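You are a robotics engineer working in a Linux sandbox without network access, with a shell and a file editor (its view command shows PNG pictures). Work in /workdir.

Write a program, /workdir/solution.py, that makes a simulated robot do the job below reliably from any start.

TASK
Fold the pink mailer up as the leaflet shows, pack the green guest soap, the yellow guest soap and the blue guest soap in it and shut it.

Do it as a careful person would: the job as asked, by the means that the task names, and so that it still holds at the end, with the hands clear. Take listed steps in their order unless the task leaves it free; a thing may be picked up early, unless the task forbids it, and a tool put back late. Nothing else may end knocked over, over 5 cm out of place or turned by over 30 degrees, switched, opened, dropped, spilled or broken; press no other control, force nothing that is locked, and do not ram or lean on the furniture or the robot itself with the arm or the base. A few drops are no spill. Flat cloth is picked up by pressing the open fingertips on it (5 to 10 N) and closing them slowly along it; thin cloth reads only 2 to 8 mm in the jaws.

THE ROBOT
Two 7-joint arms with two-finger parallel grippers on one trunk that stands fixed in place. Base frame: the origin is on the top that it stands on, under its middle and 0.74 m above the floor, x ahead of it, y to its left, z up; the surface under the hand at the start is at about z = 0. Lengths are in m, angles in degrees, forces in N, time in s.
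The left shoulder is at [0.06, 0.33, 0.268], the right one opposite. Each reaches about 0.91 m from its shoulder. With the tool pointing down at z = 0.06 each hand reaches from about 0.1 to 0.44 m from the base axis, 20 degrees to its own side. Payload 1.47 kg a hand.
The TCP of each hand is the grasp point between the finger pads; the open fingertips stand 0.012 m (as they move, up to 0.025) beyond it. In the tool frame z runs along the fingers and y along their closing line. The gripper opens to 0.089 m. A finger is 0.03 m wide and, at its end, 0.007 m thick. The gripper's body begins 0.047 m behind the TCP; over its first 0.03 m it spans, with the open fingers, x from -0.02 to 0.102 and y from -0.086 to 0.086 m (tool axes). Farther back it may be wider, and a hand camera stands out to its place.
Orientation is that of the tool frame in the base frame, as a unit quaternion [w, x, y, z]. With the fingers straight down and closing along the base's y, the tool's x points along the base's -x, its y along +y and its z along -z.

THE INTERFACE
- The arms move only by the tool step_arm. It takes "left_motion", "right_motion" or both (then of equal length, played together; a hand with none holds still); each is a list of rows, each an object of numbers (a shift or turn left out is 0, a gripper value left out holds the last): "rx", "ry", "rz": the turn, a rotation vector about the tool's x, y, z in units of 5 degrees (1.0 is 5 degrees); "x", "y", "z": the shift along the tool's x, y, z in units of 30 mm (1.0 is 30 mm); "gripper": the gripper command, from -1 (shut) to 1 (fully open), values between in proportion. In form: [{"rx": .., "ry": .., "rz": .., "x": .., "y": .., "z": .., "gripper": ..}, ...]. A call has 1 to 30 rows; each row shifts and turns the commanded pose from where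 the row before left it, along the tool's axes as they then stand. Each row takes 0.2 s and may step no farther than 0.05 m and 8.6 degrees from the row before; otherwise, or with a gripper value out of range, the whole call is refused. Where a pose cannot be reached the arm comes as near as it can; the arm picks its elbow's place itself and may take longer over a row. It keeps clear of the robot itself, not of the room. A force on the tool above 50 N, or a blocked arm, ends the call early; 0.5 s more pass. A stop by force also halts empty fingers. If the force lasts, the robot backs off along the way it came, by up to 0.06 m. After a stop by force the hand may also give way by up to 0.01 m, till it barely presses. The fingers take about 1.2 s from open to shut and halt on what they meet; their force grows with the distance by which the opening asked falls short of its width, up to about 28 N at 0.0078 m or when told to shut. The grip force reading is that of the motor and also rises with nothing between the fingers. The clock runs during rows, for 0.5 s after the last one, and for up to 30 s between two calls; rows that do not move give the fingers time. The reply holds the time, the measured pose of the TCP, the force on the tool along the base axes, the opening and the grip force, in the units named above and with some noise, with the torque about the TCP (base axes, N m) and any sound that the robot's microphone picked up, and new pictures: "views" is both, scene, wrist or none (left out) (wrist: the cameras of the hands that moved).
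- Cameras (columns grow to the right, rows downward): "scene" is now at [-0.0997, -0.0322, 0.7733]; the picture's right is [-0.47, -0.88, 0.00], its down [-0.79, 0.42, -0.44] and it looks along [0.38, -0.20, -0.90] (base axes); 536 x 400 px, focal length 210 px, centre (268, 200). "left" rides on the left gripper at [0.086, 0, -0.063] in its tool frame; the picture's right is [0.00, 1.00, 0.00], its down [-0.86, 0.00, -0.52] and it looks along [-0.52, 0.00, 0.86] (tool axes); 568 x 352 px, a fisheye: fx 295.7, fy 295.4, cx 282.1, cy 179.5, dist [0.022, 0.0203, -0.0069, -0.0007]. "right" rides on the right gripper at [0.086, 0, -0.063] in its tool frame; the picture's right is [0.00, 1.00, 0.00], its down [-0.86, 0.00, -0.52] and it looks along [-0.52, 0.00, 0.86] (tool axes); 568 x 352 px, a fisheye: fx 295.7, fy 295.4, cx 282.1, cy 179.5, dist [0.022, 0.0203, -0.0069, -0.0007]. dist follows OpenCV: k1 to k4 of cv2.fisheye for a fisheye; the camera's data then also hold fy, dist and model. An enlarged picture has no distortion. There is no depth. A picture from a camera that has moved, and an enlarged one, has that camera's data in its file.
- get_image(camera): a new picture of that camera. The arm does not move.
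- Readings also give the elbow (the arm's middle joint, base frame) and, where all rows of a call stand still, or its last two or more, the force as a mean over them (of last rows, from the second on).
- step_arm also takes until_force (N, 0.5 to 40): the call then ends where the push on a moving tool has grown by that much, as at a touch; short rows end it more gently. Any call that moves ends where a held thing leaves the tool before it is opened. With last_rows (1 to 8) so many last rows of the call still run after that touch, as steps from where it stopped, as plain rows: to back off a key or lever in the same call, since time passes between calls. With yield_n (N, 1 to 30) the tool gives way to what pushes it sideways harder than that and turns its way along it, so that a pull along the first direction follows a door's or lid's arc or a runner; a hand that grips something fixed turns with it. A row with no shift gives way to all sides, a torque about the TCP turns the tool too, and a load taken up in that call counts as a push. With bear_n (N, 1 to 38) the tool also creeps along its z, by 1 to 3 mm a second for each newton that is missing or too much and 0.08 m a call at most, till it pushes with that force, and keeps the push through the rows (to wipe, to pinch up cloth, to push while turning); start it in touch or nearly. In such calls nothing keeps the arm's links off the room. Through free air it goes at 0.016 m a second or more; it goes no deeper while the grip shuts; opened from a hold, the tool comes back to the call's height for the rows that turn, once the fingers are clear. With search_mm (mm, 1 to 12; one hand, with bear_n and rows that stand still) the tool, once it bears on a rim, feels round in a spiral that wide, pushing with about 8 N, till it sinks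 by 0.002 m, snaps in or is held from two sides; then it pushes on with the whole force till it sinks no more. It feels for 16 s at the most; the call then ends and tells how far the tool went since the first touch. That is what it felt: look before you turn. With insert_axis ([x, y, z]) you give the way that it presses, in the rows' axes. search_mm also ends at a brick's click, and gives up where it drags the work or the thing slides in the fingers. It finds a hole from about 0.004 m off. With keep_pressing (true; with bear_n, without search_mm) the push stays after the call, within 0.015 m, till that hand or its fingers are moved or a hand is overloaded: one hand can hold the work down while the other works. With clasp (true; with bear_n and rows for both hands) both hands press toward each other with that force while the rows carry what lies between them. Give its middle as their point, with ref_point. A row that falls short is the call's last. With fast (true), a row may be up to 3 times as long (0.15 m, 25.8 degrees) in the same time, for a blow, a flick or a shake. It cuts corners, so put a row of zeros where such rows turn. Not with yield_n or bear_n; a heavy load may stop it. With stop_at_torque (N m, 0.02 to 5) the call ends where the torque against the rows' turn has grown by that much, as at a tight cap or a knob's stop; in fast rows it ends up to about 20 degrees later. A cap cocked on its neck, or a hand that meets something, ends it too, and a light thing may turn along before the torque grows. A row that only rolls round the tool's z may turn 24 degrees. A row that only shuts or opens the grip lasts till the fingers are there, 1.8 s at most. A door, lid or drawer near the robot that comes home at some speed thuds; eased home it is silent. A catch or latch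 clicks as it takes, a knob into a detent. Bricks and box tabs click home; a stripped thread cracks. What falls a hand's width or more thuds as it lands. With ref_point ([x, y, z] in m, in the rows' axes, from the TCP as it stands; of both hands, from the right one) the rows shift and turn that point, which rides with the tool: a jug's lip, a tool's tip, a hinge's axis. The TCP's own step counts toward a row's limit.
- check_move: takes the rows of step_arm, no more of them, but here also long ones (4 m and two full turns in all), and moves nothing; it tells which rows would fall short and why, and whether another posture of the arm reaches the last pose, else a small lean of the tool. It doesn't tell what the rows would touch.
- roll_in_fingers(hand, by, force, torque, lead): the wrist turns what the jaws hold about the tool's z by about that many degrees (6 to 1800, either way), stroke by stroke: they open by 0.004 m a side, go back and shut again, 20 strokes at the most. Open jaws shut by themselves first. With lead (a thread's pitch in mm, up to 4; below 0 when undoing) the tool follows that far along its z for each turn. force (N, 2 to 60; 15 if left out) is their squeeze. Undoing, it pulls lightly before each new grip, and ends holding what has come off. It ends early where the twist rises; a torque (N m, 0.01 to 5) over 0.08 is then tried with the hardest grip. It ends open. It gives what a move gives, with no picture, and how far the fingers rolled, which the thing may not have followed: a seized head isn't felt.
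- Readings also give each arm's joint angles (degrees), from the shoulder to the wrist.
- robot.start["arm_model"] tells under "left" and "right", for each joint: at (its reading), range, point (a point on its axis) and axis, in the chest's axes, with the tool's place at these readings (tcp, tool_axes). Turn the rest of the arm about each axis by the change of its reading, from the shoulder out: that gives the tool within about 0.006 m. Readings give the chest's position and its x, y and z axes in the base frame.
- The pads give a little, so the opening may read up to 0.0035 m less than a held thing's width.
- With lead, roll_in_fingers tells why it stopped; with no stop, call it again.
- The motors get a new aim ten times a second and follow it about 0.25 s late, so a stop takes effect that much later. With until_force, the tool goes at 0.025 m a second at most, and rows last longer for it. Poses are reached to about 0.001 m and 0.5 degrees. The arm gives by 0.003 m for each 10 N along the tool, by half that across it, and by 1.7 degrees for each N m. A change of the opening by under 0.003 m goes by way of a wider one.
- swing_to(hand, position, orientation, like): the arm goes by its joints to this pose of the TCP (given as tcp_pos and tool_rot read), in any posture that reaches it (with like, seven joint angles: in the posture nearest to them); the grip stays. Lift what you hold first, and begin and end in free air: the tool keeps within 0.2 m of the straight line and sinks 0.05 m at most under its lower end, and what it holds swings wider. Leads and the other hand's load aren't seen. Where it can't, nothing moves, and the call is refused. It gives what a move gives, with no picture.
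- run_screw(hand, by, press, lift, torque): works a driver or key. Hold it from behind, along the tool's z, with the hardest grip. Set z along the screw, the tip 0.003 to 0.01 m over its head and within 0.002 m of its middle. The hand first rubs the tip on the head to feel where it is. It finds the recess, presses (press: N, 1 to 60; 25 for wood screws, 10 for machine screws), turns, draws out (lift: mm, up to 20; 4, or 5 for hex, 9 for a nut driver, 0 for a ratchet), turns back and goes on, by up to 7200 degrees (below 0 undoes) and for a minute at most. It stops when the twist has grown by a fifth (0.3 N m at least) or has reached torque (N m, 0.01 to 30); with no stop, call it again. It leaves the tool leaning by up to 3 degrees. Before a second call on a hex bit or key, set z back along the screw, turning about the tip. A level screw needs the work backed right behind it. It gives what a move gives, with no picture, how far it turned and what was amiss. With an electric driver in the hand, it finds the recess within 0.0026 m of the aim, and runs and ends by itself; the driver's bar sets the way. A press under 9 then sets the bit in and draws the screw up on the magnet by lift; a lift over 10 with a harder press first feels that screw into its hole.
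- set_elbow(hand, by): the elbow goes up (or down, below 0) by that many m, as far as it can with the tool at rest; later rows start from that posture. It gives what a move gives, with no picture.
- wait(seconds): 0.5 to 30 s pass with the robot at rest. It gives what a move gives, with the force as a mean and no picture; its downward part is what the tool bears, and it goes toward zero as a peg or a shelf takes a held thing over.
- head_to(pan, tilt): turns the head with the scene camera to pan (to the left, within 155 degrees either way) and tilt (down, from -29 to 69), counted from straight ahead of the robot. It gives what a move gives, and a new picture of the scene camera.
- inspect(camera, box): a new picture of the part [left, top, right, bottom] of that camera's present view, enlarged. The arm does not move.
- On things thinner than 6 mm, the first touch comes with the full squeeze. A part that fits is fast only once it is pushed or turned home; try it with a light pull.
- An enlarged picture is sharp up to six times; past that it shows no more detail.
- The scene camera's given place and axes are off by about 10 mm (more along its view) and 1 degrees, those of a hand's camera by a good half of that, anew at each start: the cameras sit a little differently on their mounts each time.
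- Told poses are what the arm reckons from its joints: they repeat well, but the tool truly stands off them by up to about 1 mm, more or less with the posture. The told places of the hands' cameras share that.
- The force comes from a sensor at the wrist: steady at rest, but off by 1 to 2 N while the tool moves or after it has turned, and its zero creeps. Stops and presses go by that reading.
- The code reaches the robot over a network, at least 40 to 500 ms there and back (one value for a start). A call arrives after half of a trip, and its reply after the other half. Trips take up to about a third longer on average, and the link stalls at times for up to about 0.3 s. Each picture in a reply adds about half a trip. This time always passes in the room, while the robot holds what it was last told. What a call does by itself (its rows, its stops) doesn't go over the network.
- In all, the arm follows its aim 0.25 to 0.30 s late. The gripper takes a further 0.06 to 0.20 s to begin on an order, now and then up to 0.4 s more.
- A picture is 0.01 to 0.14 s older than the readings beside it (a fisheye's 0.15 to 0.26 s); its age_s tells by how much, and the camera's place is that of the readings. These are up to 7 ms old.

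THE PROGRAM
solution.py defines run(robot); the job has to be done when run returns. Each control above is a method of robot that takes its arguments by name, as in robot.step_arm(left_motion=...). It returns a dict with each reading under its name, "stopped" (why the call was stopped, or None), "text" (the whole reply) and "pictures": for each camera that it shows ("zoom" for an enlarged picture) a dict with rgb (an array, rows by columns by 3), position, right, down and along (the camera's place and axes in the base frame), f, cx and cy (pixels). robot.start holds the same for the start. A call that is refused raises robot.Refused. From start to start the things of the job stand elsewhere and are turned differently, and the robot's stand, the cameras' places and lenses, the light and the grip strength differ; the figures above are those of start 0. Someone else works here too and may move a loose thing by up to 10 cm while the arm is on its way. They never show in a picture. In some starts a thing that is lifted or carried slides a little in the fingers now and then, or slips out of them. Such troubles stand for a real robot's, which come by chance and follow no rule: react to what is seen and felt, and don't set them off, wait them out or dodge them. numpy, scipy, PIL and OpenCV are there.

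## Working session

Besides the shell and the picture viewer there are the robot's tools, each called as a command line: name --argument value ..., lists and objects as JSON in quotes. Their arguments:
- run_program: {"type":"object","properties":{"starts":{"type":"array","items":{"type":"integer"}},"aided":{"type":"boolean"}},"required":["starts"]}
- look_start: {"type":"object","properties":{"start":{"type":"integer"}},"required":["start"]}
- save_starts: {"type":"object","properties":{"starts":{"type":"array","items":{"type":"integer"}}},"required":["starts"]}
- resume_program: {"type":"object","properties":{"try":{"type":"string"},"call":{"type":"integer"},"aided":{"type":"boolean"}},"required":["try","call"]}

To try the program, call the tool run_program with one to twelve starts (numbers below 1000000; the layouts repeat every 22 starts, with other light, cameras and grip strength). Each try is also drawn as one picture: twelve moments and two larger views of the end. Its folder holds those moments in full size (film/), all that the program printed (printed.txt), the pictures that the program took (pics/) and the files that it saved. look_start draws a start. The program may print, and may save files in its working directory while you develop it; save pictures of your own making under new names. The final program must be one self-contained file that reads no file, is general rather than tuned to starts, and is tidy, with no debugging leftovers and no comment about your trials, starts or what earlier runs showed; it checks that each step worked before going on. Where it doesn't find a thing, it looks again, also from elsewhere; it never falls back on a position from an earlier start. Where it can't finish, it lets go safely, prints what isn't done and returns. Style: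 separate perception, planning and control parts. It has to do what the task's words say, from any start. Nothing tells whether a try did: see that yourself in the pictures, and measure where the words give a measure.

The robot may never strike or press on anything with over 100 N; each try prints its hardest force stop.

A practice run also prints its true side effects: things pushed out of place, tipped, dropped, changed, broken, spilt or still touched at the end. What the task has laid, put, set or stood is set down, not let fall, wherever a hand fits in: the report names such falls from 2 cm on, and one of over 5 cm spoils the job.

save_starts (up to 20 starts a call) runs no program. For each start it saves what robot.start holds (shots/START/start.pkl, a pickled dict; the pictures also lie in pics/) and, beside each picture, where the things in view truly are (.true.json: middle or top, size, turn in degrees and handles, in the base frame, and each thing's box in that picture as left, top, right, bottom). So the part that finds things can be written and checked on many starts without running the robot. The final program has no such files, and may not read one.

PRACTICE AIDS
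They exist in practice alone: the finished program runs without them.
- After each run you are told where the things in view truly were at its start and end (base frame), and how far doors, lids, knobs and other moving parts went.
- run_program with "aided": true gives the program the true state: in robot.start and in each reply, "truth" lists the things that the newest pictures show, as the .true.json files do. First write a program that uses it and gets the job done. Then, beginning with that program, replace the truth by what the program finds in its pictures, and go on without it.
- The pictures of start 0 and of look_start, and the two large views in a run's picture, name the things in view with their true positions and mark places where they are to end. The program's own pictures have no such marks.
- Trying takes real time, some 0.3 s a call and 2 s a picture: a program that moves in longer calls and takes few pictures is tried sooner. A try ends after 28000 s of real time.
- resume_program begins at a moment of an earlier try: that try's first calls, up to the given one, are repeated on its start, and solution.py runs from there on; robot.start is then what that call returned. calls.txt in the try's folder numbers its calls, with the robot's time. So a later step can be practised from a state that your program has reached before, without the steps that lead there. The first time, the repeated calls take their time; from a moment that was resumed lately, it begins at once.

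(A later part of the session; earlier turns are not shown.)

```bash
cd /workdir && cat src/b_perception.py
```

```text
# ======================================================================================================
# Perception: from pictures to the mailer, the soaps and the free table
# ======================================================================================================

def ramp(values, zero, one):
    return np.clip((values - zero) / (one - zero), 0, 1)


def lookup(image, pixels):
    """The image's values at any array of (column, row) places; zero outside it."""
    return ndimage.map_coordinates(image, [pixels[..., 1], pixels[..., 0]], order=1)


class View:
    """One picture with its camera, and maps of its colours; hues count from that of the green mat."""

    def __init__(self, camera, picture):
        self.camera = camera
        self.told_place = np.array(picture["position"]) * 1000
        self.told_axes = np.array([picture["right"], picture["down"], picture["along"]])
        self.told_focal = np.array([picture["f"], picture.get("fy", picture["f"])])
        self.centre = np.array([picture["cx"], picture["cy"]]) - 0.5
        self.fisheye = picture["dist"] if picture.get("model") == "fisheye" else None
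        self.correct(np.zeros(7))

        red, green, blue = np.moveaxis(cv2.GaussianBlur(np.float32(picture["rgb"]), (0, 0), 0.7) + 4, 2, 0)
        warm, cold = np.log(red / green), np.log(blue / green)
        greenish = (warm < -0.15) & (green > 30)
        mat_hue = (np.median(warm[greenish]), np.median(cold[greenish])) if greenish.mean() > 0.02 else (-0.38, -0.06)
        warm, cold, self.light = warm - mat_hue[0], cold - mat_hue[1], (red + green + blue) / 3
        lit, bright = ramp(self.light, 20, 32), ramp(self.light, 40, 60)
        self.mat = lit * ramp(warm, 0.24, 0.14) * ramp(abs(cold), 0.15, 0.09)
        self.pink = lit * ramp(warm, 0.54, 0.66) * ramp(cold, -0.12, -0.03)
        self.paper = bright * ramp(abs(warm - 0.43), 0.18, 0.11) * ramp(abs(cold + 0.07), 0.16, 0.09)
        self.wrapper = {
            "green": bright * ramp(cold, -0.07, -0.15) * ramp(abs(warm - 0.2), 0.2, 0.12),
            "yellow": bright * ramp(cold, -0.17, -0.3) * ramp(warm, 0.26, 0.36),
            "blue": bright * ramp(cold, 0.03, 0.1) * ramp(abs(warm - 0.22), 0.2, 0.12)}
        self.card = 1.3 * self.pink - 0.7 * self.mat - 0.3 * ramp(self.light, 35, 60)
        self.redness = red * math.exp(-mat_hue[0] - 0.42) + 0.5 * blue * math.exp(-mat_hue[1]) - 1.5 * green

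    def correct(self, error):
        """Takes in how the camera sits off its told place (3), is turned (3) and magnifies (1, per cent)."""
        self.place = self.told_place + error[:3] @ self.told_axes
        self.axes = turn(error[3:6]) @ self.told_axes
        self.focal = self.told_focal * (1 + error[6] / 100)

    def pixels(self, points):
        seen = (points - self.place) @ self.axes.T
        if self.fisheye is None:
            scale = 1 / np.maximum(seen[..., 2], 1)
        else:
            radius = np.hypot(seen[..., 0], seen[..., 1]) + 1e-9
            angle = np.minimum(np.arctan2(radius, seen[..., 2]), 1.5)
            scale = angle * np.polyval([*self.fisheye[::-1], 1], angle ** 2) / radius
        return self.centre + self.focal * seen[..., :2] * scale[..., None]


def outline_marks(outline, spacing=8):
    """Evenly spaced points on an outline, and each again a little way along it."""
    marks = []
    for a, b in zip(outline, np.roll(outline, -1, 0)):
        length = np.linalg.norm(b - a)
        count = int(length / spacing)
        marks += [[a + (b - a) * ((k + 0.5) / count + step / length) for step in (0, 1)] for k in range(count)]
    return np.array(marks)


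MARKS = {name: outline_marks(panel[3]) for name, panel in PANELS.items()}


def outlines(frames):
    return [PANELS[name][3] @ axes[:, :2].T + origin for name, (axes, origin) in frames.items()]


def silhouette(view, frames):
    corners = outlines(frames)
    pixels = np.int32(view.pixels(np.vstack(corners)) * 16)
    mask = np.zeros(view.pink.shape, np.uint8)
    for polygon in np.split(pixels, np.cumsum(list(map(len, corners)))[:-1]):
        cv2.fillPoly(mask, [polygon], 1, shift=4)
    return mask


def overlap(views, mailer):
    """How well the mailer's silhouette covers pink and nothing else."""
    frames = mailer.panel_frames()
    masks = [silhouette(view, frames) for view in views]
    return sum(cv2.mean(view.card, mask)[0] * cv2.countNonZero(mask) for view, mask in zip(views, masks))


def climb(score, values, steps, rounds):
    """Pattern search for the values that score best, halving the steps each round."""
    values, best = np.array(values, float), score(values)
    for scale in 0.5 ** np.arange(rounds):
        moved = True
        while moved:
            moved = False
            for step in np.vstack([np.diag(steps), -np.diag(steps)]) * scale:
                while (trial := score(values + step)) > best:
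                    values, best, moved = values + step, trial, True
    return best, values


class Contour:
    """Where a view shows the edges of the mailer's silhouette, looked for within `reach` pixels."""

    def __init__(self, view, mailer, reach):
        self.view, frames = view, mailer.panel_frames()
        marks = self._marks(frames, 0)
        along = marks[:, 1] - marks[:, 0]
        normals = along[:, ::-1] * [1, -1] / (np.linalg.norm(along, axis=1, keepdims=True) + 1e-9)

        def across(image, offsets):
            return lookup(image, marks[:, None, 0] + normals[:, None] * np.asarray(offsets)[..., None])

        covered = across(np.float32(silhouette(view, frames)), [-5, -2.5, 2.5, 5])
        before, behind = covered[:, :2].max(1), covered[:, 2:].max(1)
        normals[behind > before] *= -1
        self.faces = np.sign(((self._marks(frames, 1) - marks)[:, 0] * normals).sum(1))[:, None, None]
        offsets = np.arange(-reach - 2, reach + 2.1, 0.5)
        fall = across(view.redness, offsets - 1) - across(view.redness, offsets + 1)
        border = across(view.pink, offsets - 2.5) * (1 - across(view.pink, offsets + 2.5)) > 0.5
        border &= across(view.light, offsets + 4) > 0
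        peak = np.argmax(fall * border * (1 - 0.5 * (offsets / (reach + 2)) ** 2), 1)
        top = fall[np.arange(len(peak)), peak][:, None]
        weights = np.maximum(fall - top / 2, 0) * (abs(offsets - offsets[peak][:, None]) <= 2) + 1e-9
        found = (weights * offsets).sum(1) / weights.sum(1)
        self.kept = (np.minimum(before, behind) < 0.1) & border[np.arange(len(peak)), peak] & (top[:, 0] > 3)
        self.normals, self.found = normals[self.kept], (marks[:, 0] + normals * found[:, None])[self.kept]

    def _marks(self, frames, faces):
        """The pixels of the marks on the card's inner (1) or outer (-1) face."""
        points = np.vstack([MARKS[name] @ axes[:, :2].T + origin for name, (axes, origin) in frames.items()])
        inward = np.repeat([axes[:, 2] for axes, _ in frames.values()], list(map(len, MARKS.values())), 0)
        return self.view.pixels(points + HALF_CARD * faces * inward[:, None])

    def misses(self, frames):
        return ((self._marks(frames, self.faces)[self.kept, 0] - self.found) * self.normals).sum(1)


def fit_contours(views, build, values, spreads, reaches):
    """Fits the values, from which `build` makes a mailer, to the contours; `spreads` say how far each may be off."""
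    prior = values = np.array(values, float)
    for reach in reaches:
        mailer = build(values)
        contours = [Contour(view, mailer, reach) for view in views]

        def misses(trial):
            frames = build(trial).panel_frames()
            return np.concatenate([contour.misses(frames) for contour in contours])

        start = misses(values)
        slopes = np.transpose([misses(values + step) - start for step in np.diag(spreads) / 100]) * 100
        change = np.zeros(len(values))
        for _ in range(5):
            weights = 1 / (1 + ((start + slopes @ change) / (0.25 * reach)) ** 2)
            change = np.linalg.solve(slopes.T * weights @ slopes + 2 * np.eye(len(values)),
                                     -slopes.T @ (weights * start) - 2 * (values - prior) / spreads)
        values = values + change * spreads
    return values


def find_flat_blank(views):
    """The flat blank's rough place, with no hint."""
    def blank(values):
        return Mailer(*(values[:2] - spin(values[2]) @ [0, 55]), values[2])

    tries = [climb(lambda values: overlap(views, blank(values)), [150, 0, yaw], [48, 48, 16], 4)
             for yaw in range(0, 360, 45)]
    return blank(max(tries, key=lambda one: one[0])[1])


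def place_mailer(views, mailer):
    """The score and the mailer, folded as it is, at the place nearby that matches best."""
    score, place = climb(lambda values: overlap(views, Mailer(*values, mailer.folds)),
                         [*mailer.xy, mailer.yaw], [24, 24, 8], 4)
    return score, Mailer(*place, mailer.folds)


def find_mailer(views, before, expected):
    """The mailer's place and folds after an action that may or may not have come to what was expected."""
    guesses = [Mailer(*place.xy, place.yaw, shape.folds) for place in (expected, before) for shape in (expected, before)]
    mailer = place_mailer(views, max(guesses, key=lambda guess: overlap(views, guess)))[1]
    worked = [name for name in PANELS if expected.folds[name] != before.folds[name] or name in ("front", "back")]
    mailer.folds.update(expected.folds)
    for _ in range(2):
        for name in worked:
            def score(fold):
                return (overlap(views, Mailer(*mailer.xy, mailer.yaw, {**mailer.folds, name: fold}))
                        - abs(fold - expected.folds[name]))

            low, high = sorted((before.folds[name], expected.folds[name]))
            mailer.folds[name] = max([expected.folds[name], *np.arange(max(low - 21, min(low, 0)), high + 22, 3)], key=score)
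        mailer = place_mailer(views, mailer)[1]

    def build(values):
        return Mailer(*values[:3], zip(creased, values[3:]))

    creased = [name for name in PANELS if abs(mailer.folds[name]) > 3.5 or expected.folds[name] != before.folds[name]]
    return build(fit_contours(views, build, [*mailer.xy, mailer.yaw, *map(mailer.folds.get, creased)],
                              np.array([8, 8, 3] + [6 if name in worked else 2 for name in creased]), (5, 3, 3)))


def calibrate(views, blank):
    """Finds each camera's mounting error from views of the flat blank from several sides."""
    cameras = sorted({view.camera for view in views})

    def errors(values):
        return dict(zip(cameras, np.reshape(values[3:], (-1, 7))))

    def build(values):
        for view in views:
            view.correct(errors(values)[view.camera])
        return Mailer(*values[:3])

    spreads = [[12, 12, 20, 1.2, 1.2, 1.2, 0.5] if camera == "scene" else [7, 7, 10, 0.7, 0.7, 0.7, 0.5]
               for camera in cameras]
    values = fit_contours(views, build, [*blank.xy, blank.yaw] + [0] * 7 * len(cameras),
                          np.concatenate([[50, 50, 20], *spreads]), (16, 12, 8, 5, 3, 3))
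    return errors(values), build(values)


def find_soap(views, colour, spots):
    """The soap of that colour near one of the spots, by its two coloured ends and the paper band between them."""
    length, width, height = SOAP_SIZE
    top = np.array([[(x, y, height) for x in xs for y in np.linspace(-20, 20, 7)]
                    for xs in ((-32, -26, -20, -15), (15, 20, 26, 32), (-9, -3, 3, 9))])
    rim = outline_marks(np.array([(1, 1), (1, -1), (-1, -1), (-1, 1)]) * [length / 2 + 3, width / 2 + 3])[:, 0]
    around = np.array([[(*mark, z) for mark in rim] for z in (0, height)])
    best = (0.45, None)
    for view in views:
        wrapper = view.wrapper[colour]
        either = np.minimum(wrapper + view.paper, 1)

        def score(values):
            on, off = (view.pixels(Frame(*values).placed(points)) for points in (top, around))
            parts = [*lookup(wrapper, on[:2]).mean(1), lookup(view.paper, on[2]).mean()]
            return (min(parts) + np.mean(parts) + lookup(either, on).mean()) / 3 - lookup(either, off).min(0).mean() / 2

        pixels = view.pixels(np.column_stack([spots, np.full(len(spots), height)]))
        blur = 12 * view.focal[0] / view.place[2]
        likely = lookup(cv2.GaussianBlur(wrapper, (0, 0), blur) * cv2.GaussianBlur(view.paper, (0, 0), blur), pixels)
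        for _ in range(4):
            if likely.max() < 0.05:
                break
            spot = spots[likely.argmax()]
            likely[np.linalg.norm(spots - spot, axis=1) < 50] = 0
            value, found = climb(score, max(([*spot, yaw] for yaw in range(0, 180, 15)), key=score), [4, 4, 8], 4)
            if value > best[0]:
                best = value, Frame(*found)
    return best[1]


class Table:
    """A map of the table from above: how far the mat reaches, and where other things stand on it."""

    CELL, CORNER, SHAPE = 4, np.array([-400, -1000]), (280, 500)
    CELLS = CORNER + CELL * np.moveaxis(np.indices(SHAPE), 0, -1)

    def __init__(self, views, blank):
        points = np.dstack([self.CELLS, np.zeros(self.SHAPE)])
        self.bare = np.any([ndimage.binary_opening(lookup(view.mat, view.pixels(points)) > 0.5) for view in views], 0)
        near = np.linalg.norm(self.CELLS - blank.xy, axis=2) < 300
        self.bare[near] |= blank.distance(points[near]) < 8
        patches = ndimage.label(ndimage.binary_opening(self.bare, iterations=2))[0]
        mat = patches == 1 + np.argmax(np.bincount(patches.ravel())[1:])
        outline = cv2.boxPoints(cv2.minAreaRect(np.float32(self.CELLS[mat])))
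        self.low, self.high = np.sort(outline, 0)[1:3]
        self.inset = -outline_distance(self.CELLS.reshape(-1, 2), outline).reshape(self.SHAPE)
        self.mark_things([])

    def mark_things(self, soaps):
        """Whatever hides the mat and is not known is a thing; a deep one may rise like the leaning leaflet."""
        things = ~self.bare & (self.inset > 25)
        for place, radius in [(post, 100) for post in POSTS] + [(soap.xy, 60) for soap in soaps]:
            things &= np.linalg.norm(self.CELLS - place, axis=2) > radius
        things = ndimage.binary_opening(things, np.ones((4, 4)))
        outside, nearest = ndimage.distance_transform_edt(~things, self.CELL, return_indices=True)
        self.to_thing = outside - ndimage.distance_transform_edt(things, self.CELL)
        depth = ndimage.distance_transform_edt(things, (self.CELL, 1000))
        self.height = np.clip(2 * ndimage.maximum_filter(depth, (1, 15)), 65, 280)[tuple(nearest)]

    def at(self, layer, points):
        cells = (np.asarray(points)[..., :2] - self.CORNER) / self.CELL
        return ndimage.map_coordinates(layer, cells.reshape(-1, 2).T, order=1, mode="nearest").reshape(cells.shape[:-1])

    def free_ahead(self, y, half_width):
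        """The x at which the first thing stands in a lane straight ahead."""
        x = self.CELLS[..., 0]
        return x[(self.to_thing < 0) & (x > 250) & (abs(self.CELLS[..., 1] - y) <= half_width)].min(initial=1000) - 2


class Scene:
    """All that is known of the things: the table's map, the mailer and the soaps by colour."""

    def __init__(self, table, mailer):
        self.table, self.mailer, self.soaps = table, mailer, {}

    def room_around(self, points):
        """How near each point comes to the mast, the arms' bases and the strange things on the table."""
        x, y, z = np.moveaxis(points, -1, 0)
        mast, base = np.hypot(x, y), np.hypot(x - POSTS[1, 0], abs(y) - POSTS[1, 1])
        table = self.table
        return np.min([mast - 18, np.maximum(mast - 51, z - 80),
                       np.max([abs(x - 30) - 55, abs(y) - 25, abs(z - 90) - 12], 0),
                       base - 66, np.maximum(base - 115, abs(z - 270) - 80),
                       np.maximum(table.at(table.to_thing, points), (z - table.at(table.height, points)) / 2)], 0)

    def to_soaps(self, points, but=None):
        others = [soap_distance(soap, points) for colour, soap in self.soaps.items() if colour != but]
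        return np.min(others + [np.full(points.shape[:-1], 1000)], 0)


class Eyes:
    """Takes the pictures and keeps the scene up to date."""

    def __init__(self, call):
        self.call, self.errors, self.scene = call, {}, None
        self.overview = None

    def _view(self, camera, picture):
        view = View(camera, picture)
        view.correct(self.errors.get(camera, np.zeros(7)))
        return view

    def picture(self, camera):
        return self._view(camera, self.call("get_image", camera=camera)["pictures"][camera])

    def turn_head(self):
        self.overview = self._view("scene", self.call("head_to", pan=0, tilt=69)["pictures"]["scene"])

    def close_up(self, *mailers):
        """The part of the scene camera's view where the mailer may be, enlarged."""
        corners = self.overview.pixels(np.vstack([part for mailer in mailers for part in outlines(mailer.panel_frames())]))
        size = np.array(self.overview.pink.shape[::-1]) - 1
        half = size / 2 * min(1, ((np.ptp(corners, axis=0) + 0.22 * self.overview.focal) / size).max())
        middle = np.clip((corners.min(0) + corners.max(0)) / 2, half, size - half)
        box = np.int32([middle - half, middle + half]).ravel().tolist()
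        return self._view("scene", self.call("inspect", camera="scene", box=box)["pictures"]["zoom"])

    def hand_views(self):
        return [self.picture(NAME[side]) for side in NAME]

    def survey(self, views):
        """From several rounds of views: the cameras' errors, the blank, the soaps and the table's map."""
        blank = find_flat_blank(views[-3:])
        sharp = [view for view in views if view.camera != "scene"] + [self.close_up(blank)]
        self.errors, blank = calibrate(sharp, blank)
        for view in views:
            view.correct(self.errors[view.camera])
        self.scene = Scene(Table(views, blank), blank)
        self.find_soaps(sharp)
        self.scene.table.mark_things(self.scene.soaps.values())

    def find_soaps(self, views):
        """Looks for every soap all over the table; gives the colours of those not seen."""
        spots = self.scene.table.CELLS[self.scene.table.inset > 0]
        found = {colour: find_soap(views, colour, spots) for colour in SOAPS}
        self.scene.soaps.update({colour: soap for colour, soap in found.items() if soap})
        return [colour for colour, soap in found.items() if not soap]

    def look(self, expected):
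        """Finds the mailer and the soaps anew."""
        views = [self.close_up(self.scene.mailer, expected)] + self.hand_views()
        self.scene.mailer = find_mailer(views, self.scene.mailer, expected)
        self.find_soaps(views)

    def confirm(self, camera):
        """A last glance before a hand lands: the mailer must still be where it was."""
        views, mailer = [self.picture(camera)], self.scene.mailer
        score, found = place_mailer(views, mailer)
        if found.off(mailer) > 12 and overlap(views, mailer) < 0.9 * score:
            raise Trouble("the mailer is no longer where it was")

    def confirm_soap(self, camera, colour):
        """The soap as seen from right above it."""
        soap = self.scene.soaps.pop(colour)
        found = find_soap([self.picture(camera)], colour, soap.xy + block_points((-11, 11), (-11, 11)))
        if found:
            found.yaw = soap.yaw + wrap(2 * (found.yaw - soap.yaw)) / 2
            self.scene.soaps[colour] = found
        if not found or found.off(soap, 35) > 16:
            raise Trouble(f"the {colour} soap is no longer where it was")
        return found
```

```bash
cd /workdir && cat src/c_planning.py
```

```text
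# ======================================================================================================
# Planning: the strokes that fold the card, where to work, and how the arms get there
# ======================================================================================================
# Card springs back by about two fifths of a fold, so each crease is bent well past where it is to stay.

CRUISE = 250                                # height of the fingertips between jobs, above the standing lid
AHEAD = Frame(0, 0, -90)                    # the mailer is worked on with its lid away from the robot
LOOKOUT = (240, 305, 330, 90, 12, -5)
OUTLOOKS = ((330, 300, 330, 90, -20, 0), (130, 260, 290, 10, 0, 0), (200, 310, 250, 250, 12, 10), LOOKOUT)
SLOTS, SLOT_Y = (-56, 56, 0), 4


def sweep(start, end, step):
    return np.linspace(start, end, 1 + max(1, math.ceil(abs(end - start) / step)))


def card_point(folds, panel, X, Y, inward=0):
    """Where a point of the flat blank gets to in the mailer's frame, and the way its panel faces."""
    axes, origin = Mailer(0, 0, 0, folds).panel_frames()[panel]
    return axes @ [X, Y, inward] + origin, axes[:, 2]


def lid_slope(folds):
    return folds["back"] + folds["lid"]


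def tuck_slope(folds):
    return lid_slope(folds) + folds["tuck"]


def lid_chord(folds):
    """The slope of the line from the back crease to the end of the tuck."""
    return bearing(card_point(folds, "tuck", 0, 250)[0][1:] - [51.5, HALF_CARD])


def side_chord(folds, side):
    """The slope of the line from a side flap's root to its end."""
    X, _, z = card_point(folds, ("inner", side), side * 214.2, 0)[0]
    return bearing([side * X - 103.2, z - HALF_CARD])


def finger_behind(mailer, side, contact, camera, out=0, back=0):
    """The pose in which shut fingertips touch a panel's outer face."""
    point, inward = contact
    pose = mailer.pose(side, *point, camera, out, back)
    outward, axes = -np.append(mailer.way(side * inward[0], inward[1]), inward[2]), tool_axes(pose)
    pose[:3] += outward * (BLADE * abs(outward @ axes[:, 0]) + PAD * abs(outward @ axes[:, 1]))
    return pose


def lid_finger(mailer, side, X, radius, slope, drop=0, lean=0):
    """A fingertip behind the lid, placed by its distance and slope from the back crease."""
    return mailer.pose(side, X, 51.5 + radius * cos(slope), radius * sin(slope) - drop, TO_FRONT, back=lean,
                       at=(BLADE + 1, 0, 0))


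def loosen_lid(mailer, side, bearing_pose):
    """From a fingertip that bears on the tuck's end, up by friction and down again: that leaves the end raised."""
    _, Y, z = mailer.local(bearing_pose[:3])
    radius = Y - 51.5 - BLADE - 1.5
    slopes = [0.5, 1, 2, 3, *sweep(4, 30, 2), 25, 22, 18, 14]
    return ([lid_finger(mailer, side, 0, radius - 2 * (slope / 24) ** 2, slope, -z) for slope in slopes]
            + [lid_finger(mailer, side, 0, 198, 10), lid_finger(mailer, side, 0, 204, 6)])


def raise_lid(mailer, side):
    """From under the raised end of the tuck, up to a right angle and back."""
    def finger(radius, slope):
        drop = np.interp(slope, [2.5, 15, 50, 70], [7, 11, 5, 9])
        return lid_finger(mailer, side, 30, radius, slope, drop, min(22, (slope - 2.5) * 2.5))

    return ([finger(204, 2.5), finger(199, 2.5)] + [finger(194, slope) for slope in sweep(2.5, 95, 3.5)]
            + [finger(195, slope) for slope in sweep(85, 50, 9)] + [finger(212, 50), finger(255, 60)])


def stand_lid(mailer, side, top, X=-30):
    """Pushes the leaning lid forward to the slope `top`."""
    rest = min(lid_chord(mailer.folds), 85)
    return [lid_finger(mailer, side, X, 200, rest - 6, 10)] + [
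        lid_finger(mailer, side, X, np.interp(slope, [90, 140], [186, 163]), slope) for slope in sweep(rest, top, 5)]


def overfold_back(mailer, side):
    """Lays the lid forward, slides down its back and bends the back wall itself, which spares the lid's crease."""
    return stand_lid(mailer, side, 140) + [lid_finger(mailer, side, -30, radius, slope, -HALF_CARD) for radius, slope in (
        (140, 138), (120, 137), (100, 136), (82, 134), (65, 131), (48, 128), (48, 134), (48, 140), (48, 146), (48, 150))]


class Edge:
    """The free edge of a flat flap, as the fingers that pry it up meet it."""

    def __init__(self, mailer, side, crease, out, along, length, gap):
        self.upright, self.length = mailer.pose(side, *crease, 0, TO_FRONT, gap=gap), length
        self.depth, self.span = (PAD, 2 * BLADE) if out[0] else (BLADE, gap + 2 * PAD)
        self.out, self.along = (np.append(mailer.way(side * X, Y), 0) for X, Y in (out, along))

    def pose(self, fold, push, corner=1, below=0, twist=5, roll=0, lean=0):
        """One corner of the fingertips, `push` into the edge and `below` it."""
        aside = self.along * corner * self.span / 2
        pose = self.upright.copy()
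        pose[3:6] += [twist * np.cross(self.out, self.along)[2], *(self.out * lean - self.along * roll)[:2]]
        out, up = spin(fold) @ [self.length, -HALF_CARD] + spin(-lean) @ [0, -below] + [-push, HALF_CARD]
        turned = tool_axes(pose) @ tool_axes(self.upright).T
        pose[:3] += self.out * out + aside + [0, 0, up] - turned @ (aside - self.out * self.depth)
        return pose

    def pry(self, push, harder, top, rise=7):
        """One corner lifts the edge by friction; the other stays low, takes it over and carries it up."""
        first, roll = (math.degrees(math.asin(ratio)) for ratio in (rise / self.length, (rise - 0.5) / self.span))
        path = [self.pose(first * k, push + harder * min(1, 2 * k), roll=roll * k) for k in np.linspace(0.1, 1, 7)]
        push += harder
        path += [self.pose(first, push, twist=twist, roll=roll) for twist in (2, 0)]
        return path + [self.pose(first + (top - first) * k, push * np.interp(k, [0.4, 1], [1, 0.6]), -1, rise - 0.5, -3,
                                 roll * max(0, 1 - 2 * k), 8 * min(1, 2.5 * k)) for k in np.linspace(0, 1, 16) ** 1.15]

    def follow(self, folds, pushes):
        return [self.pose(fold, push, -1, 7, 0) for fold, push in np.broadcast(folds, pushes)]


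def front_edge(mailer, side):
    return Edge(mailer, side, (74, -51.5), (0, -1), (1, 0), 53, 28)


def side_edge(mailer, side):
    return Edge(mailer, side, (103.2, 29), (1, 0), (0, 1), 111, 0)


def front_finger(mailer, side, fold, clear=-2):
    below = np.interp(fold, [60, 90], [18, 8])
    _, Y, z = card_point({"front": fold}, "front", 0, -104.5 + below * (fold >= 90), -HALF_CARD)[0]
    return mailer.pose(side, 70, Y - BLADE - clear, max(2.5, z - below * (fold < 90)), TO_FRONT)


def fold_front(mailer, side, top):
    rest = min(mailer.folds["front"], 75)
    return [front_finger(mailer, side, rest, 8)] + [front_finger(mailer, side, fold) for fold in sweep(rest, top, 6)]


def leave_front(mailer, side, top):
    return [front_finger(mailer, side, fold, 0) for fold in sweep(top - 8, 70, 12)] + [
        at_height(front_finger(mailer, side, 70, 0), 75)]


def ear_finger(mailer, side, wall, fold, clear=0, radius=36, camera=TO_FRONT, out=0, back=0):
    ear, sense = (wall + " ear", RIGHT), PANELS[wall][2][1]
    Y = sense * (51.5 + np.interp(fold, [70, 130], [22, 15 if wall == "back" else 8]))
    contact = card_point({wall: 87, ear: fold}, ear, 100 + radius, Y, -HALF_CARD - clear)
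    return finger_behind(mailer, side, contact, camera, out, back)


def fold_back_ear(mailer, side):
    """The way in and the way out. A first stroke from under the wing brings the ear to where a finger fits behind it."""
    def slanted(fold, clear=0):
        return ear_finger(mailer, side, "back", fold, clear, 42, 210, 38, 8)

    def upright(fold, clear=0):
        return ear_finger(mailer, side, "back", fold, clear, np.interp(fold, [35, 90], [50, 36]),
                          back=np.interp(fold, [35, 90, 158], [-22, -18, -22]))

    tail = -50 * tool_axes(slanted(0))[:, 2]
    first = [shifted(slanted(-12, 6), tail, tail[2]), slanted(-12, 6), *map(slanted, sweep(-4, 64, 8)), slanted(64, 8)]
    round_it = [mailer.pose(side, 165, *values) for values in (
        (5, 40, 210, 35, 8), (5, 60, 225, 10, 5), (5, 60, 250, 0, 0), (15, 40, TO_FRONT, 0, -22))]
    return (first + round_it + [upright(32, 7), *map(upright, sweep(32, 172, 7))],
            [*map(upright, sweep(160, 100, 12)), upright(92, 12), mailer.pose(side, 125, 0, 90, TO_FRONT, back=-15)])


def fold_front_ear(mailer, side):
    def finger(fold, clear=0):
        return ear_finger(mailer, side, "front", fold, clear)

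    return ([at_height(finger(-20, 8), 90), finger(-20, 8), *map(finger, sweep(-10, 172, 7))],
            [*map(finger, sweep(160, 100, 12)), finger(92, 12), mailer.pose(side, 125, -15, 90, TO_FRONT)])


def side_grip(mailer, side, X, z, gap):
    return mailer.pose(side, X, -24, z, TO_FRONT, gap=gap)


def roll_side(mailer, side):
    """The outer finger stands the side flap up and rolls it over the ears; the inner one then hooks it down."""
    outer, top, inner = (("outer", RIGHT), ("top", RIGHT), ("inner", RIGHT))
    gap, rest = 54, min(side_chord(mailer.folds, side), 80)

    def finger(folds, X, clear=0, below=0):
        X, _, z = card_point(folds, inner, X, 0, -HALF_CARD)[0]
        return side_grip(mailer, side, X + clear + gap / 2 + PAD, z - below, gap)

    return ([finger({outer: rest}, 214.2, 12, 8)]
            + [finger({outer: fold}, 214.2, np.interp(fold, [60, 90], [-3, 0]), 8) for fold in sweep(rest, 90, 5)]
            + [finger({outer: 90, top: bend / 2, inner: bend / 2}, 200 + bend / 8) for bend in sweep(10, 90, 8)]
            + [side_grip(mailer, side, 82, z, gap) for z in (54, 48, 42)])


def pinch_side(mailer, side):
    """Goes down astride the rolled flap and shuts low on it, which stands the inner wall upright."""
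    return [side_grip(mailer, side, *values) for values in (
        (86.5, 41, 54), (86.5, 40, 38), (86.5, 7, 38), (92, 7, 38), (92, 7, 26), (96, 7, 26), (96, 7, 18),
        (100, 7, 18), (100, 7, 0))]


def tuck_grip(mailer, side, X, gap, above=0, depth=25, **folds):
    folds = {**mailer.folds, **folds}
    _, Y, z = card_point(folds, "tuck", 0, 204.3 + depth + above)[0]
    return mailer.pose(side, X, Y, z, TO_MIDDLE, back=90 - tuck_slope(folds), gap=gap)


def clasp_finger(mailer, side, clear):
    """A finger beside the tuck's edge: on the table while the lid is low, else hanging past it."""
    _, Y, z = card_point(mailer.folds, "tuck", 0, 223)[0]
    thickness = np.interp(z, [7, 11], [PAD, 13.4])
    return mailer.pose(side, 87.5 + thickness + clear, Y + 7 * sin(tuck_slope(mailer.folds)), max(0, z - 26), TO_FRONT)


def fold_wing(mailer, side):
    def finger(fold, clear=0):
        wing = ("wing", RIGHT)
        contact = card_point({**mailer.folds, wing: fold}, wing, 129, 170.5, -HALF_CARD - clear)
        return finger_behind(mailer, side, contact, TO_FRONT, np.interp(fold, [90, 140], [15, 0]),
                             np.interp(fold, [20, 80], [0, -15]))

    return ([finger(-8, 8), *map(finger, sweep(0, 163, 7))],
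            [*map(finger, sweep(151, 91, 12)), finger(80, 12), shifted(finger(80, 12), z=60)])


def tuck_finger(mailer, side, lid, tuck):
    """A fingertip on the tuck's edge, or on its back once it points downward."""
    folds = {**mailer.folds, "lid": lid, "tuck": tuck}
    on_edge = tuck_slope(folds) < 195
    _, Y, z = card_point(folds, "tuck", 0, 250 if on_edge else 235, -HALF_CARD)[0]
    return mailer.pose(side, -25, Y, z, TO_FRONT, back=np.interp(tuck_slope(folds), [200, 240], [-15, 0]),
                       at=(0 if on_edge else -BLADE, 0, 0))


def steer_tuck(mailer, side, stages):
    """Comes down on the tuck and takes lid and tuck through pairs of folds."""
    stages = [(mailer.folds["lid"], mailer.folds["tuck"])] + stages
    path = [tuck_finger(mailer, side, *folds) for a, b in zip(stages, stages[1:]) for folds in np.linspace(a, b, 9)]
    return [shifted(path[0], z=10)] + path


def lower_lid(mailer, side, slope):
    """Comes down on the lid and turns it to that slope."""
    def finger(lid, clear=0):
        _, Y, z = card_point({**mailer.folds, "lid": lid}, "lid", 0, 192.5, -HALF_CARD - clear)[0]
        return mailer.pose(side, -25, Y, z, TO_FRONT, at=(BLADE, 0, 0))

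    return [finger(mailer.folds["lid"], 10), *map(finger, sweep(mailer.folds["lid"], slope - mailer.folds["back"], 2.5))]


def is_packed(mailer, soap):
    corners = mailer.local(soap.placed(block_points((-35, 35), (-22.5, 22.5))))
    return (abs(corners - [0, SLOT_Y]) <= [86, 42]).all()


class Push:
    """A fingertip pushing square on one edge of the flat blank, which slides and turns before it."""

    MIDDLE, SPREAD = np.array([0, 52]), 125     # the blank's centre of weight, and its mean distance from there
    TRAVELS = np.arange(0, 241, 30)

    def __init__(self, point, way):
        self.point, self.way = np.array(point, float), np.array(way, float)
        arm = self.point - self.MIDDLE
        curvature = (arm[0] * way[1] - arm[1] * way[0]) / self.SPREAD ** 2
        pivot = self.MIDDLE + spin(90) @ way / curvature
        turns = np.degrees(self.TRAVELS / np.linalg.norm(self.point - pivot)) * np.sign(curvature)
        self.stages = [Frame(*(pivot - spin(angle) @ pivot), angle) for angle in turns]

    def after(self, frame, stage):
        return Frame(*frame.point(*self.stages[stage].xy)[:2], frame.yaw + self.stages[stage].yaw)

    def finger(self, frame, camera, clear=0):
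        spot = self.point - self.way * (PAD + clear)
        return frame.pose(RIGHT, *spot, 0, bearing(self.way) + camera)


PUSHES = [Push((side * X, Y), (side * way_X, way_Y)) for side in NAME for X, Y, way_X, way_Y in (
    (190, 47.7, 0, -1), (190, -47.7, 0, 1), (87.2, 224, -1, 0), (147, -76, -1, 0), (135.7, 165, -1, 0),
    (214.2, -30, -1, 0), (214.2, 30, -1, 0), (50, 250, 0, -1), (75, -104.5, 0, 1))]
BLANK_RIM = np.array([(*push.point, 0) for push in PUSHES] + [
    (side * X, Y, 0) for side in NAME for X, Y in ((214, 47), (214, -47), (80, 246), (123, -101), (147, 85))])


class Grasp:
    """One hand's hold on a soap: `quarter` turns from along it, and a lean toward the hand's camera."""

    def __init__(self, side, quarter, lean):
        self.side, self.quarter, self.lean = side, quarter, lean
        self.width = SOAP_SIZE[1 - quarter % 2]
        self.open, self.tight = min(WIDE, self.width + 21), self.width - 8

    def pose(self, soap, lift, gap):
        along = Frame(*soap.xy, soap.yaw + 90 * self.quarter)
        return along.pose(RIGHT, 8 * np.sign(self.lean) * (abs(self.lean) < 20), 0,
                          lift + 6 + BLADE * abs(sin(self.lean)), TO_END, self.lean, gap=gap)


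class Planner:
    """Chooses places, grasps and postures that keep the arms clear of the room and of the things."""

    def __init__(self, start):
        self.arms = {side: Arm(start["arm_model"][NAME[side]], np.array(start["chest position"])) for side in NAME}
        self.low, self.high = np.array([-260.0, -425]), np.array([590.0, 425])
        self.scene, self.lead, self.stations = None, LEFT, {}

    def lay_out(self, scene):
        """Sets where the mailer lies for each stage. The lead hand is the one with more of the table beside it."""
        table, self.scene = scene.table, scene
        self.low[1], self.high[1] = min(-425, table.low[1] - 15), max(425, table.high[1] + 15)
        self.lead = LEFT if table.high[1] > -table.low[1] else RIGHT
        aside, edge = -self.lead, table.high[0]
        flat = min(100, table.free_ahead(5 * aside, 45) - 292, table.free_ahead(-10 * aside, 90) - 260)
        if edge < flat + 265:
            flat = max(flat, edge - 175)
        x = min(255, edge - 45)
        self.stations = {name: Frame(X, Y * aside, AHEAD.yaw) for name, (X, Y) in {
            "flat": (flat, -10), "lid": (min(190, table.free_ahead(100 * aside, 120) - 178), 100),
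            "front": (min(240, x), 15), -self.lead: (x, 55), self.lead: (x, -55), "shut": (min(245, x), 130)}.items()}

    def leeway(self, side, joints):
        """How far a posture is from the joints' ends, from the mast, and from where walls may stand."""
        if joints is None:
            return -math.inf
        arm = self.arms[side]
        _, _, points, axes = arm.forward(joints)
        links = np.array([points[2], points[3] + 50 * axes[3], points[3] - 50 * axes[3],
                          points[4] + 30 * axes[5], points[4] - 30 * axes[5], points[6]])[:, :2]
        room = min((links - self.low).min(), (self.high - links).min(), np.linalg.norm(links, axis=1).min() - 15) - 50
        return min(room, 4 * (joints - arm.limits[:, 0] - 1).min(), 4 * (arm.limits[:, 1] - joints - 1).min())

    def rehearse(self, side, path):
        """The posture above a path's start from which the arm follows it best, and its least leeway on the way."""
        arm, best = self.arms[side], (-math.inf, None)
        ends = [at_height(pose, max(CRUISE, pose[2])) for pose in (path[0], path[-1])]
        poses = sampled([ends[0], *path, ends[1]], 60, 25)
        for swivel in (20, 0, 40, 60, -20):
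            joints = first = arm.posture(poses[0], swivel)
            least = self.leeway(side, joints)
            for pose in poses:
                if least <= best[0]:
                    break
                joints = arm.follow(joints, pose)
                least = min(least, self.leeway(side, joints))
            if least > best[0]:
                best = least, first
            if least > 20:
                break
        return best

    def is_free(self, side, path, margin=4):
        points = np.vstack([hand_points(pose) for pose in sampled([at_height(path[0], CRUISE), *path], 40, 20)])
        room = min(self.scene.room_around(points).min(), self.scene.to_soaps(points).min())
        return room > margin and self.rehearse(side, path)[0] > 0

    def slide(self, station):
        """The mailer at stages along its way to a station."""
        mailer = self.scene.mailer
        stages = [mailer.toward(station, part) for part in np.linspace(0, 1, 7)]
        return [Mailer(*stage.xy, stage.yaw, mailer.folds) for stage in stages]

    def can_clasp(self, station):
        """Whether two fingers can take the flat blank by its tuck, neither of them coming in over the table's edge."""
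        table = self.scene.table
        for side in NAME:
            path = [clasp_finger(stage, side, 8) for stage in self.slide(station)]
            inset = table.at(table.inset, path)
            if inset[0] < -5 and inset.max() > max(inset[0], -38) + 1 or not self.is_free(side, path):
                return False
        return abs(wrap(self.scene.mailer.yaw - station.yaw)) < 45

    def next_push(self, station):
        """The hand and the path for the first of the few pushes that bring the blank nearest to a station."""
        table, goal = self.scene.table, station.point(*Push.MIDDLE)
        swept = np.array([[stage.placed(np.vstack([[*push.point, 90], [*Push.MIDDLE, 0], BLANK_RIM]))
                           for stage in push.stages] for push in PUSHES])

        def cost(frame):
            away = np.linalg.norm(frame.point(*Push.MIDDLE) - goal)
            return 3 * max(0, abs(wrap(frame.yaw - station.yaw)) - 12) + max(0, away - 40)

        def options(frame):
            points = frame.placed(swept)
            finger, middle, rim = points[:, :, 0], points[:, :, 1], points[:, :, 2:]
            room = np.minimum(table.at(table.to_thing, rim), self.scene.to_soaps(rim)).min(2)
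            good = ((room > np.minimum(15, room[:, :1] - 1)) & (table.at(table.inset, middle) > 70)
                    & (table.at(table.inset, finger) > 5) & (self.scene.room_around(finger * [1, 1, 0]) > 60))
            for side, arm in self.arms.items():
                reach = np.linalg.norm(finger[..., :2] - arm.base, axis=2)
                fits = good & (reach > 240) & (reach < 600) & ((finger[..., 0] > 140) | (side * finger[..., 1] < -90))
                for number, stage in np.argwhere(np.cumprod(fits, 1)[:, 1:]):
                    yield side, PUSHES[number], stage + 1

        beam, plans = [(self.scene.mailer, None)], []
        for depth in range(6):
            reached = {}
            for frame, first in beam:
                for option in options(frame):
                    after = option[1].after(frame, option[2])
                    reached.setdefault((*(after.xy // 30), after.yaw // 10), (after, first or option))
            beam = sorted(reached.values(), key=lambda plan: cost(plan[0]))[:60]
            plans += [(cost(frame) + 25 * depth, first) for frame, first in beam]
        for side, push, stages in dict.fromkeys(first for _, first in sorted(plans, key=lambda plan: plan[0])):
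            for camera in (90, -90):
                path = [push.finger(push.after(self.scene.mailer, stage), camera) for stage in range(stages + 1)]
                path.insert(0, push.finger(self.scene.mailer, camera, 7))
                if self.is_free(side, path):
                    return side, path
        raise Trouble("there is no room to turn the blank")

    def in_the_way(self, soap, margin=25):
        """Whether a soap lies where the unfolded mailer will be or pass."""
        points = soap.placed(block_points((-35, 35), (-22.5, 22.5), (0, 0)))
        places = [self.stations[name] for name in ("lid", "front", LEFT, RIGHT)]
        if lid_slope(self.scene.mailer.folds) < 30:
            places += self.slide(self.stations["flat"])
        return Mailer(0, 0, 0).distance(np.vstack([place.local(points) for place in places])).min() < margin

    def _passes(self, colour, grasp, stages, gap):
        """Whether hand and soap keep clear through the stages, each a place of the soap and its lift."""
        scene = self.scene
        hand = np.vstack([hand_points(grasp.pose(soap, lift, gap)) for soap, lift in stages])
        load = [soap.placed(block_points((-35, 35), (-22.5, 22.5), (lift, lift + 20))) for soap, lift in stages if lift > 9]
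        points = np.vstack([hand, *load])
        near = points[(np.linalg.norm(points[:, :2] - scene.mailer.xy, axis=1) < 280) & (points[:, 2] < 210)]
        return (scene.room_around(points).min() > 8 and scene.to_soaps(points, colour).min() > 2
                and scene.mailer.distance(near).min(initial=9) > 2.5)

    def nearer_side(self, place):
        return min(NAME, key=lambda side: np.linalg.norm(place.xy - self.arms[side].base))

    def grasps(self, colour, soap, quarters, leans):
        sides = [self.nearer_side(soap)] + [-self.nearer_side(soap)] * (abs(soap.xy[1]) < 200).item()
        for side, lean, quarter in itertools.product(sides, leans, quarters):
            grasp = Grasp(side, quarter, lean)
            for grasp.open in (grasp.open, grasp.width + 9):
                if self._passes(colour, grasp, [(soap, 0), (soap, 9)], grasp.open):
                    if self.rehearse(side, [grasp.pose(soap, 0, grasp.open)])[0] > 0:
                        yield grasp
                    break

    def route(self, colour, grasp, ending):
        """A short, low and clear way for a soap round the arm's base and on through the stages of `ending`, or None."""
        soap, base = self.scene.soaps[colour], self.arms[grasp.side].base

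        def polar(place, lift):
            heading = bearing(place.xy - base)
            return np.array([np.linalg.norm(place.xy - base), heading, wrap(place.yaw + 90 * grasp.quarter - heading), lift])

        def stage(node):
            radius, heading, twist, lift = origin + cell * node
            return Frame(*(base + spin(heading)[:, 0] * radius), heading + twist - 90 * grasp.quarter), lift

        origin, cell = polar(soap, 28), np.array([20, 4, 15, 36])
        goal, steps = np.round((polar(*ending[0]) - origin) / cell), np.array(list(itertools.product((-1, 0, 1), repeat=4)))
        queue, seen = [(0, 0, [(0, 0, 0, 0)])], set()
        while queue and len(seen) < 1500:
            _, cost, nodes = heapq.heappop(queue)
            if nodes[-1] in seen:
                continue
            seen.add(nodes[-1])
            if (nodes[-1] == goal).all():
                stages = [(soap, 0), (soap, 28), *map(stage, nodes[1:-1]), *ending]
                path = [grasp.pose(place, lift, grasp.tight) for place, lift in stages]
                return path if self.rehearse(grasp.side, path)[0] > 0 else None
            if not self._passes(colour, grasp, [stage(nodes[-1])], grasp.width):
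                continue
            for node in nodes[-1] + steps[nodes[-1][3] + steps[:, 3] >= 0]:
                spent = cost + np.linalg.norm(node - nodes[-1]) + 0.3 * node[3] ** 2
                heapq.heappush(queue, (spent + 3 * np.linalg.norm(node - goal), spent, nodes + [tuple(node)]))
        return None

    def packing(self, colour):
        """A grasp and a path that take a soap to a free place in the box, or None."""
        mailer, soaps = self.scene.mailer, self.scene.soaps
        others = [mailer.local(soap.xy)[0] for name, soap in soaps.items() if name != colour and is_packed(mailer, soap)]
        slot = max(SLOTS, key=lambda X: min([abs(X - other) for other in others] + [45]))
        for grasp in self.grasps(colour, soaps[colour], (0, 2), (15,)):
            ending = [(Frame(*mailer.point(X, Y)[:2], mailer.yaw - 90 - 90 * grasp.quarter), lift)
                      for X, Y, lift in ((110 * grasp.side, -20, 64), (slot, -20, 64), (slot, SLOT_Y - 2, 64), (slot, SLOT_Y, 3))]
            path = self.route(colour, grasp, ending)
            if path:
                return grasp, path
        return None

    def parking(self, colour):
        """A grasp and a path that set a soap aside, lying so that it can be packed from there."""
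        table, soap = self.scene.table, self.scene.soaps[colour]
        for grasp in self.grasps(colour, soap, (0, 2, 1, 3), (0, 15, -15, 30, -30, -42)):
            base = self.arms[grasp.side].base
            spots = [Frame(*(base + spin(heading)[:, 0] * radius), heading - 180 * (grasp.quarter > 1))
                     for radius in (180, 210, 250, 290, 330) for heading in range(-100, 101, 5)]
            spots = [spot for spot in spots if table.at(table.inset, spot.xy) > 38
                     and table.at(table.to_thing, spot.xy) > 65 and self.scene.to_soaps(spot.point(0, 0), colour) > 50]
            spots.sort(key=lambda spot: np.linalg.norm(spot.xy - soap.xy))
            good = (spot for spot in spots if not self.in_the_way(spot, 37)
                    and self._passes(colour, grasp, [(spot, 0)], grasp.width + 12)
                    and self.rehearse(grasp.side, [grasp.pose(spot, 0, grasp.open)])[0] > 0
                    and any(self.grasps(colour, spot, (0, 2), (15,))))
            for spot in itertools.islice(good, 3):
                path = self.route(colour, grasp, [(spot, 28), (spot, 0)])
                if path:
                    return grasp, path
        raise Trouble(f"there is no way to move the {colour} soap")
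```

```bash
cd /workdir && cat src/d_control.py
```

```text
# ======================================================================================================
# Control: moving the hands and feeling for contact
# ======================================================================================================

class Hands:
    """Drives both hands by poses, and keeps track of what they were last told."""

    def __init__(self, robot):
        self.robot, self.last = robot, robot.start
        self.aim = {side: self.measured(side) for side in NAME}
        self.heard = ""

    def call(self, name, **arguments):
        try:
            reply = getattr(self.robot, name)(**arguments)
        except self.robot.Refused as refusal:
            raise Trouble(str(refusal)) from None
        if "left_tcp_pos" in reply:
            self.last = reply
        self.heard += reply["text"]
        return reply

    def wait(self, seconds=0.5):
        self.call("wait", seconds=seconds)

    def gap(self, side):
        return self.last[NAME[side] + "_grip_width"] * 1000

    def force(self, side):
        return np.array(self.last.get(NAME[side] + "_mean force", self.last[NAME[side] + "_wrist_force"]))

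    def measured(self, side, gap=None):
        w, x, y, z = self.last[NAME[side] + "_tool_rot"]
        axes = Rotation.from_quat([x, y, z, w]).as_matrix()
        gap, tail = self.gap(side) if gap is None else gap, -axes[:, 2]
        tip = np.array(self.last[NAME[side] + "_tcp_pos"]) * 1000 - tail * finger_reach(gap)
        lean = spin(bearing(tail))[:, 0] * math.degrees(math.acos(min(1, tail[2])))
        return np.array([*tip, bearing(turn([lean[1], -lean[0], 0]) @ axes[:, 0]), *lean, gap])

    def swing(self, side, pose, joints):
        """Goes through free air to a pose, in the posture given."""
        self.grip(side, pose[6])
        tcp, axes = tcp_of(pose)
        x, y, z, w = Rotation.from_matrix(axes).as_quat().tolist()
        reply = self.call("swing_to", hand=NAME[side], position=(tcp / 1000).tolist(), orientation=[w, x, y, z],
                          like=joints.tolist())
        if reply["stopped"]:
            self.aim[side] = self.measured(side, pose[6])
            raise Trouble(reply["stopped"])
        self.aim[side] = pose

    def grip(self, side, gap):
        if gap != self.aim[side][6]:
            self.move({side: with_gap(self.aim[side], gap)})

    def _row(self, side, pose):
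        (start, before), (end, after) = tcp_of(self.aim[side]), tcp_of(pose)
        rotation = np.degrees(Rotation.from_matrix(before.T @ after).as_rotvec())
        values = np.append(before.T @ (end - start) / 30, rotation / 5).round(7)
        row = dict(zip(("x", "y", "z", "rx", "ry", "rz"), values.tolist()))
        if pose[6] != self.aim[side][6]:
            row["gripper"] = float(np.clip(2 * pose[6] / WIDE - 1, -1, 1))
        self.aim[side] = pose
        return row

    def _timed(self, paths, pace):
        """The poses row by row. The arms lag and would cut a sharp corner, so they rest there."""
        paths = {side: np.vstack([self.aim[side], path]) for side, path in paths.items()}
        rows, speed = {side: [] for side in paths}, None
        for leg in range(1, max(map(len, paths.values()))):
            ends = {side: path[np.minimum([leg - 1, leg], len(path) - 1)] for side, path in paths.items()}
            steps = max(steps_needed(a, b, pace) for a, b in ends.values())
            before, speed = speed, np.array([b[:3] - a[:3] for a, b in ends.values()]) / steps
            corner = leg > 1 and np.linalg.norm(speed - before) > 12
            for side, (a, b) in ends.items():
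                rows[side] += [a] * (2 if corner else 0) + between(a, b, steps)
        return rows

    def move(self, paths, pace=35, carrying=False):
        """Moves one hand or both together through poses, by at most `pace` a row."""
        rest = self._timed(paths, pace)
        false_alarms = 0
        while any(rest.values()):
            rows = {NAME[side] + "_motion": [self._row(side, pose) for pose in rest[side][:30]] for side in rest}
            reply = self.call("step_arm", **rows)
            short = "short by" in reply["text"] or "out of reach" in reply["text"]
            done = 30
            if reply["stopped"] or short:
                row = re.search(r"row (\d+)", reply["text"])
                done = int(row.group(1)) - 1 if row else 0
                for side in rest:
                    self.aim[side] = self.measured(side, rest[side][done][6])
                false_alarms += 1
                if short or carrying or "left the tool" not in reply["text"] or false_alarms > 4:
                    raise Trouble(reply["stopped"] or "a pose is out of reach")
            rest = {side: path[done:] for side, path in rest.items()}

    def settle(self, *sides):
        """In free air, takes out what the hands have drifted from their aims."""
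        goals = {side: self.aim[side] for side in sides}
        for _ in range(2):
            now = {side: self.measured(side, goal[6]) for side, goal in goals.items()}
            off = {side: goal for side, goal in goals.items() if np.abs(pose_change(now[side], goal)).max() > 0.8}
            if off:
                self.aim.update({side: now[side] for side in off})
                self.move(off)

    def go(self, goals):
        self.move(goals)
        self.settle(*goals)

    def touch(self, poses):
        """Lands the fingertips gently on the table; gives the height at which each came to rest."""
        self.move({side: [at_height(pose, z) for z in (6, 4, 3, *np.arange(2.4, -2.1, -0.4))]
                   for side, pose in poses.items()})
        return {side: self.measured(side)[2] for side in poses}

    def press(self, side, force, brace=(0, 0)):
        """Presses on flat card below the hand, with no sideways load but `brace`."""
        pose, zero = self.aim[side], self.force(side)
        self.move({side: [at_height(pose, z) for z in (8, 6, 5, *np.arange(4.4, 1.9, -0.4), 1, -0.5, -2)]})
        felt = self.force(side) - zero
        more = force / max(felt[2], 8)
        self.move({side: shifted(at_height(pose, max(-14, 2.3 - 4.3 * more)), (felt[:2] * more + brace) / 2.3)}, 2)
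        felt = self.force(side) - zero
        deeper = max(-14.5 - self.aim[side][2], (felt[2] - force) / 3)
        self.move({side: shifted(self.aim[side], (felt[:2] + brace) / 2.3, deeper)}, 2)

    def bear(self, side, way, force):
        """Lands 5 mm before an edge and pushes on it with that force; gives the depth of the push."""
        pose, zero = self.aim[side], self.force(side)[:2] @ way
        start, depth = at_height(pose, self.touch({side: pose})[side] - 0.6), force / 2.2
        for _ in range(4):
            self.move({side: [at_height(self.aim[side], start[2]), shifted(start, way * (5 + depth))]}, 2)
            lacking = force - (zero - self.force(side)[:2] @ way)
            if lacking < 0.8:
                return depth
            depth += min(3, lacking / 1.5)
        raise Trouble("the card's edge was not felt")

    def pinch(self, side, thickest):
        """Shuts the fingers on card."""
        self.grip(side, 0)
        if not 0.8 < self.gap(side) < thickest:
            raise Trouble("the fingers did not close on the card")

    def holds(self, side, width):
        return abs(self.gap(side) - width) < 4

    def set_down(self, side, path, width):
        """Carries a thing of that width along a path and lowers it gently at the end."""
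        if not self.holds(side, width):
            raise Trouble("the fingers did not close on the soap")
        self.move({side: path[:-1]}, 16, carrying=True)
        self.settle(side)
        self.move({side: shifted(path[-1], z=8)}, 8, carrying=True)
        self.move({side: shifted(path[-1], z=-0.5)}, 1)

    def rise(self, height=CRUISE):
        """Lets go of any card and takes both hands straight up."""
        for side in NAME:
            if self.aim[side][6] == 0 and self.gap(side) > 0.8:
                self.grip(side, 30)
        low = [side for side in NAME if self.aim[side][2] < height - 1]
        if low:
            self.move({side: [shifted(self.aim[side], z=z) for z in (4, 8, 14)] + [at_height(self.aim[side], height)]
                       for side in low})
```

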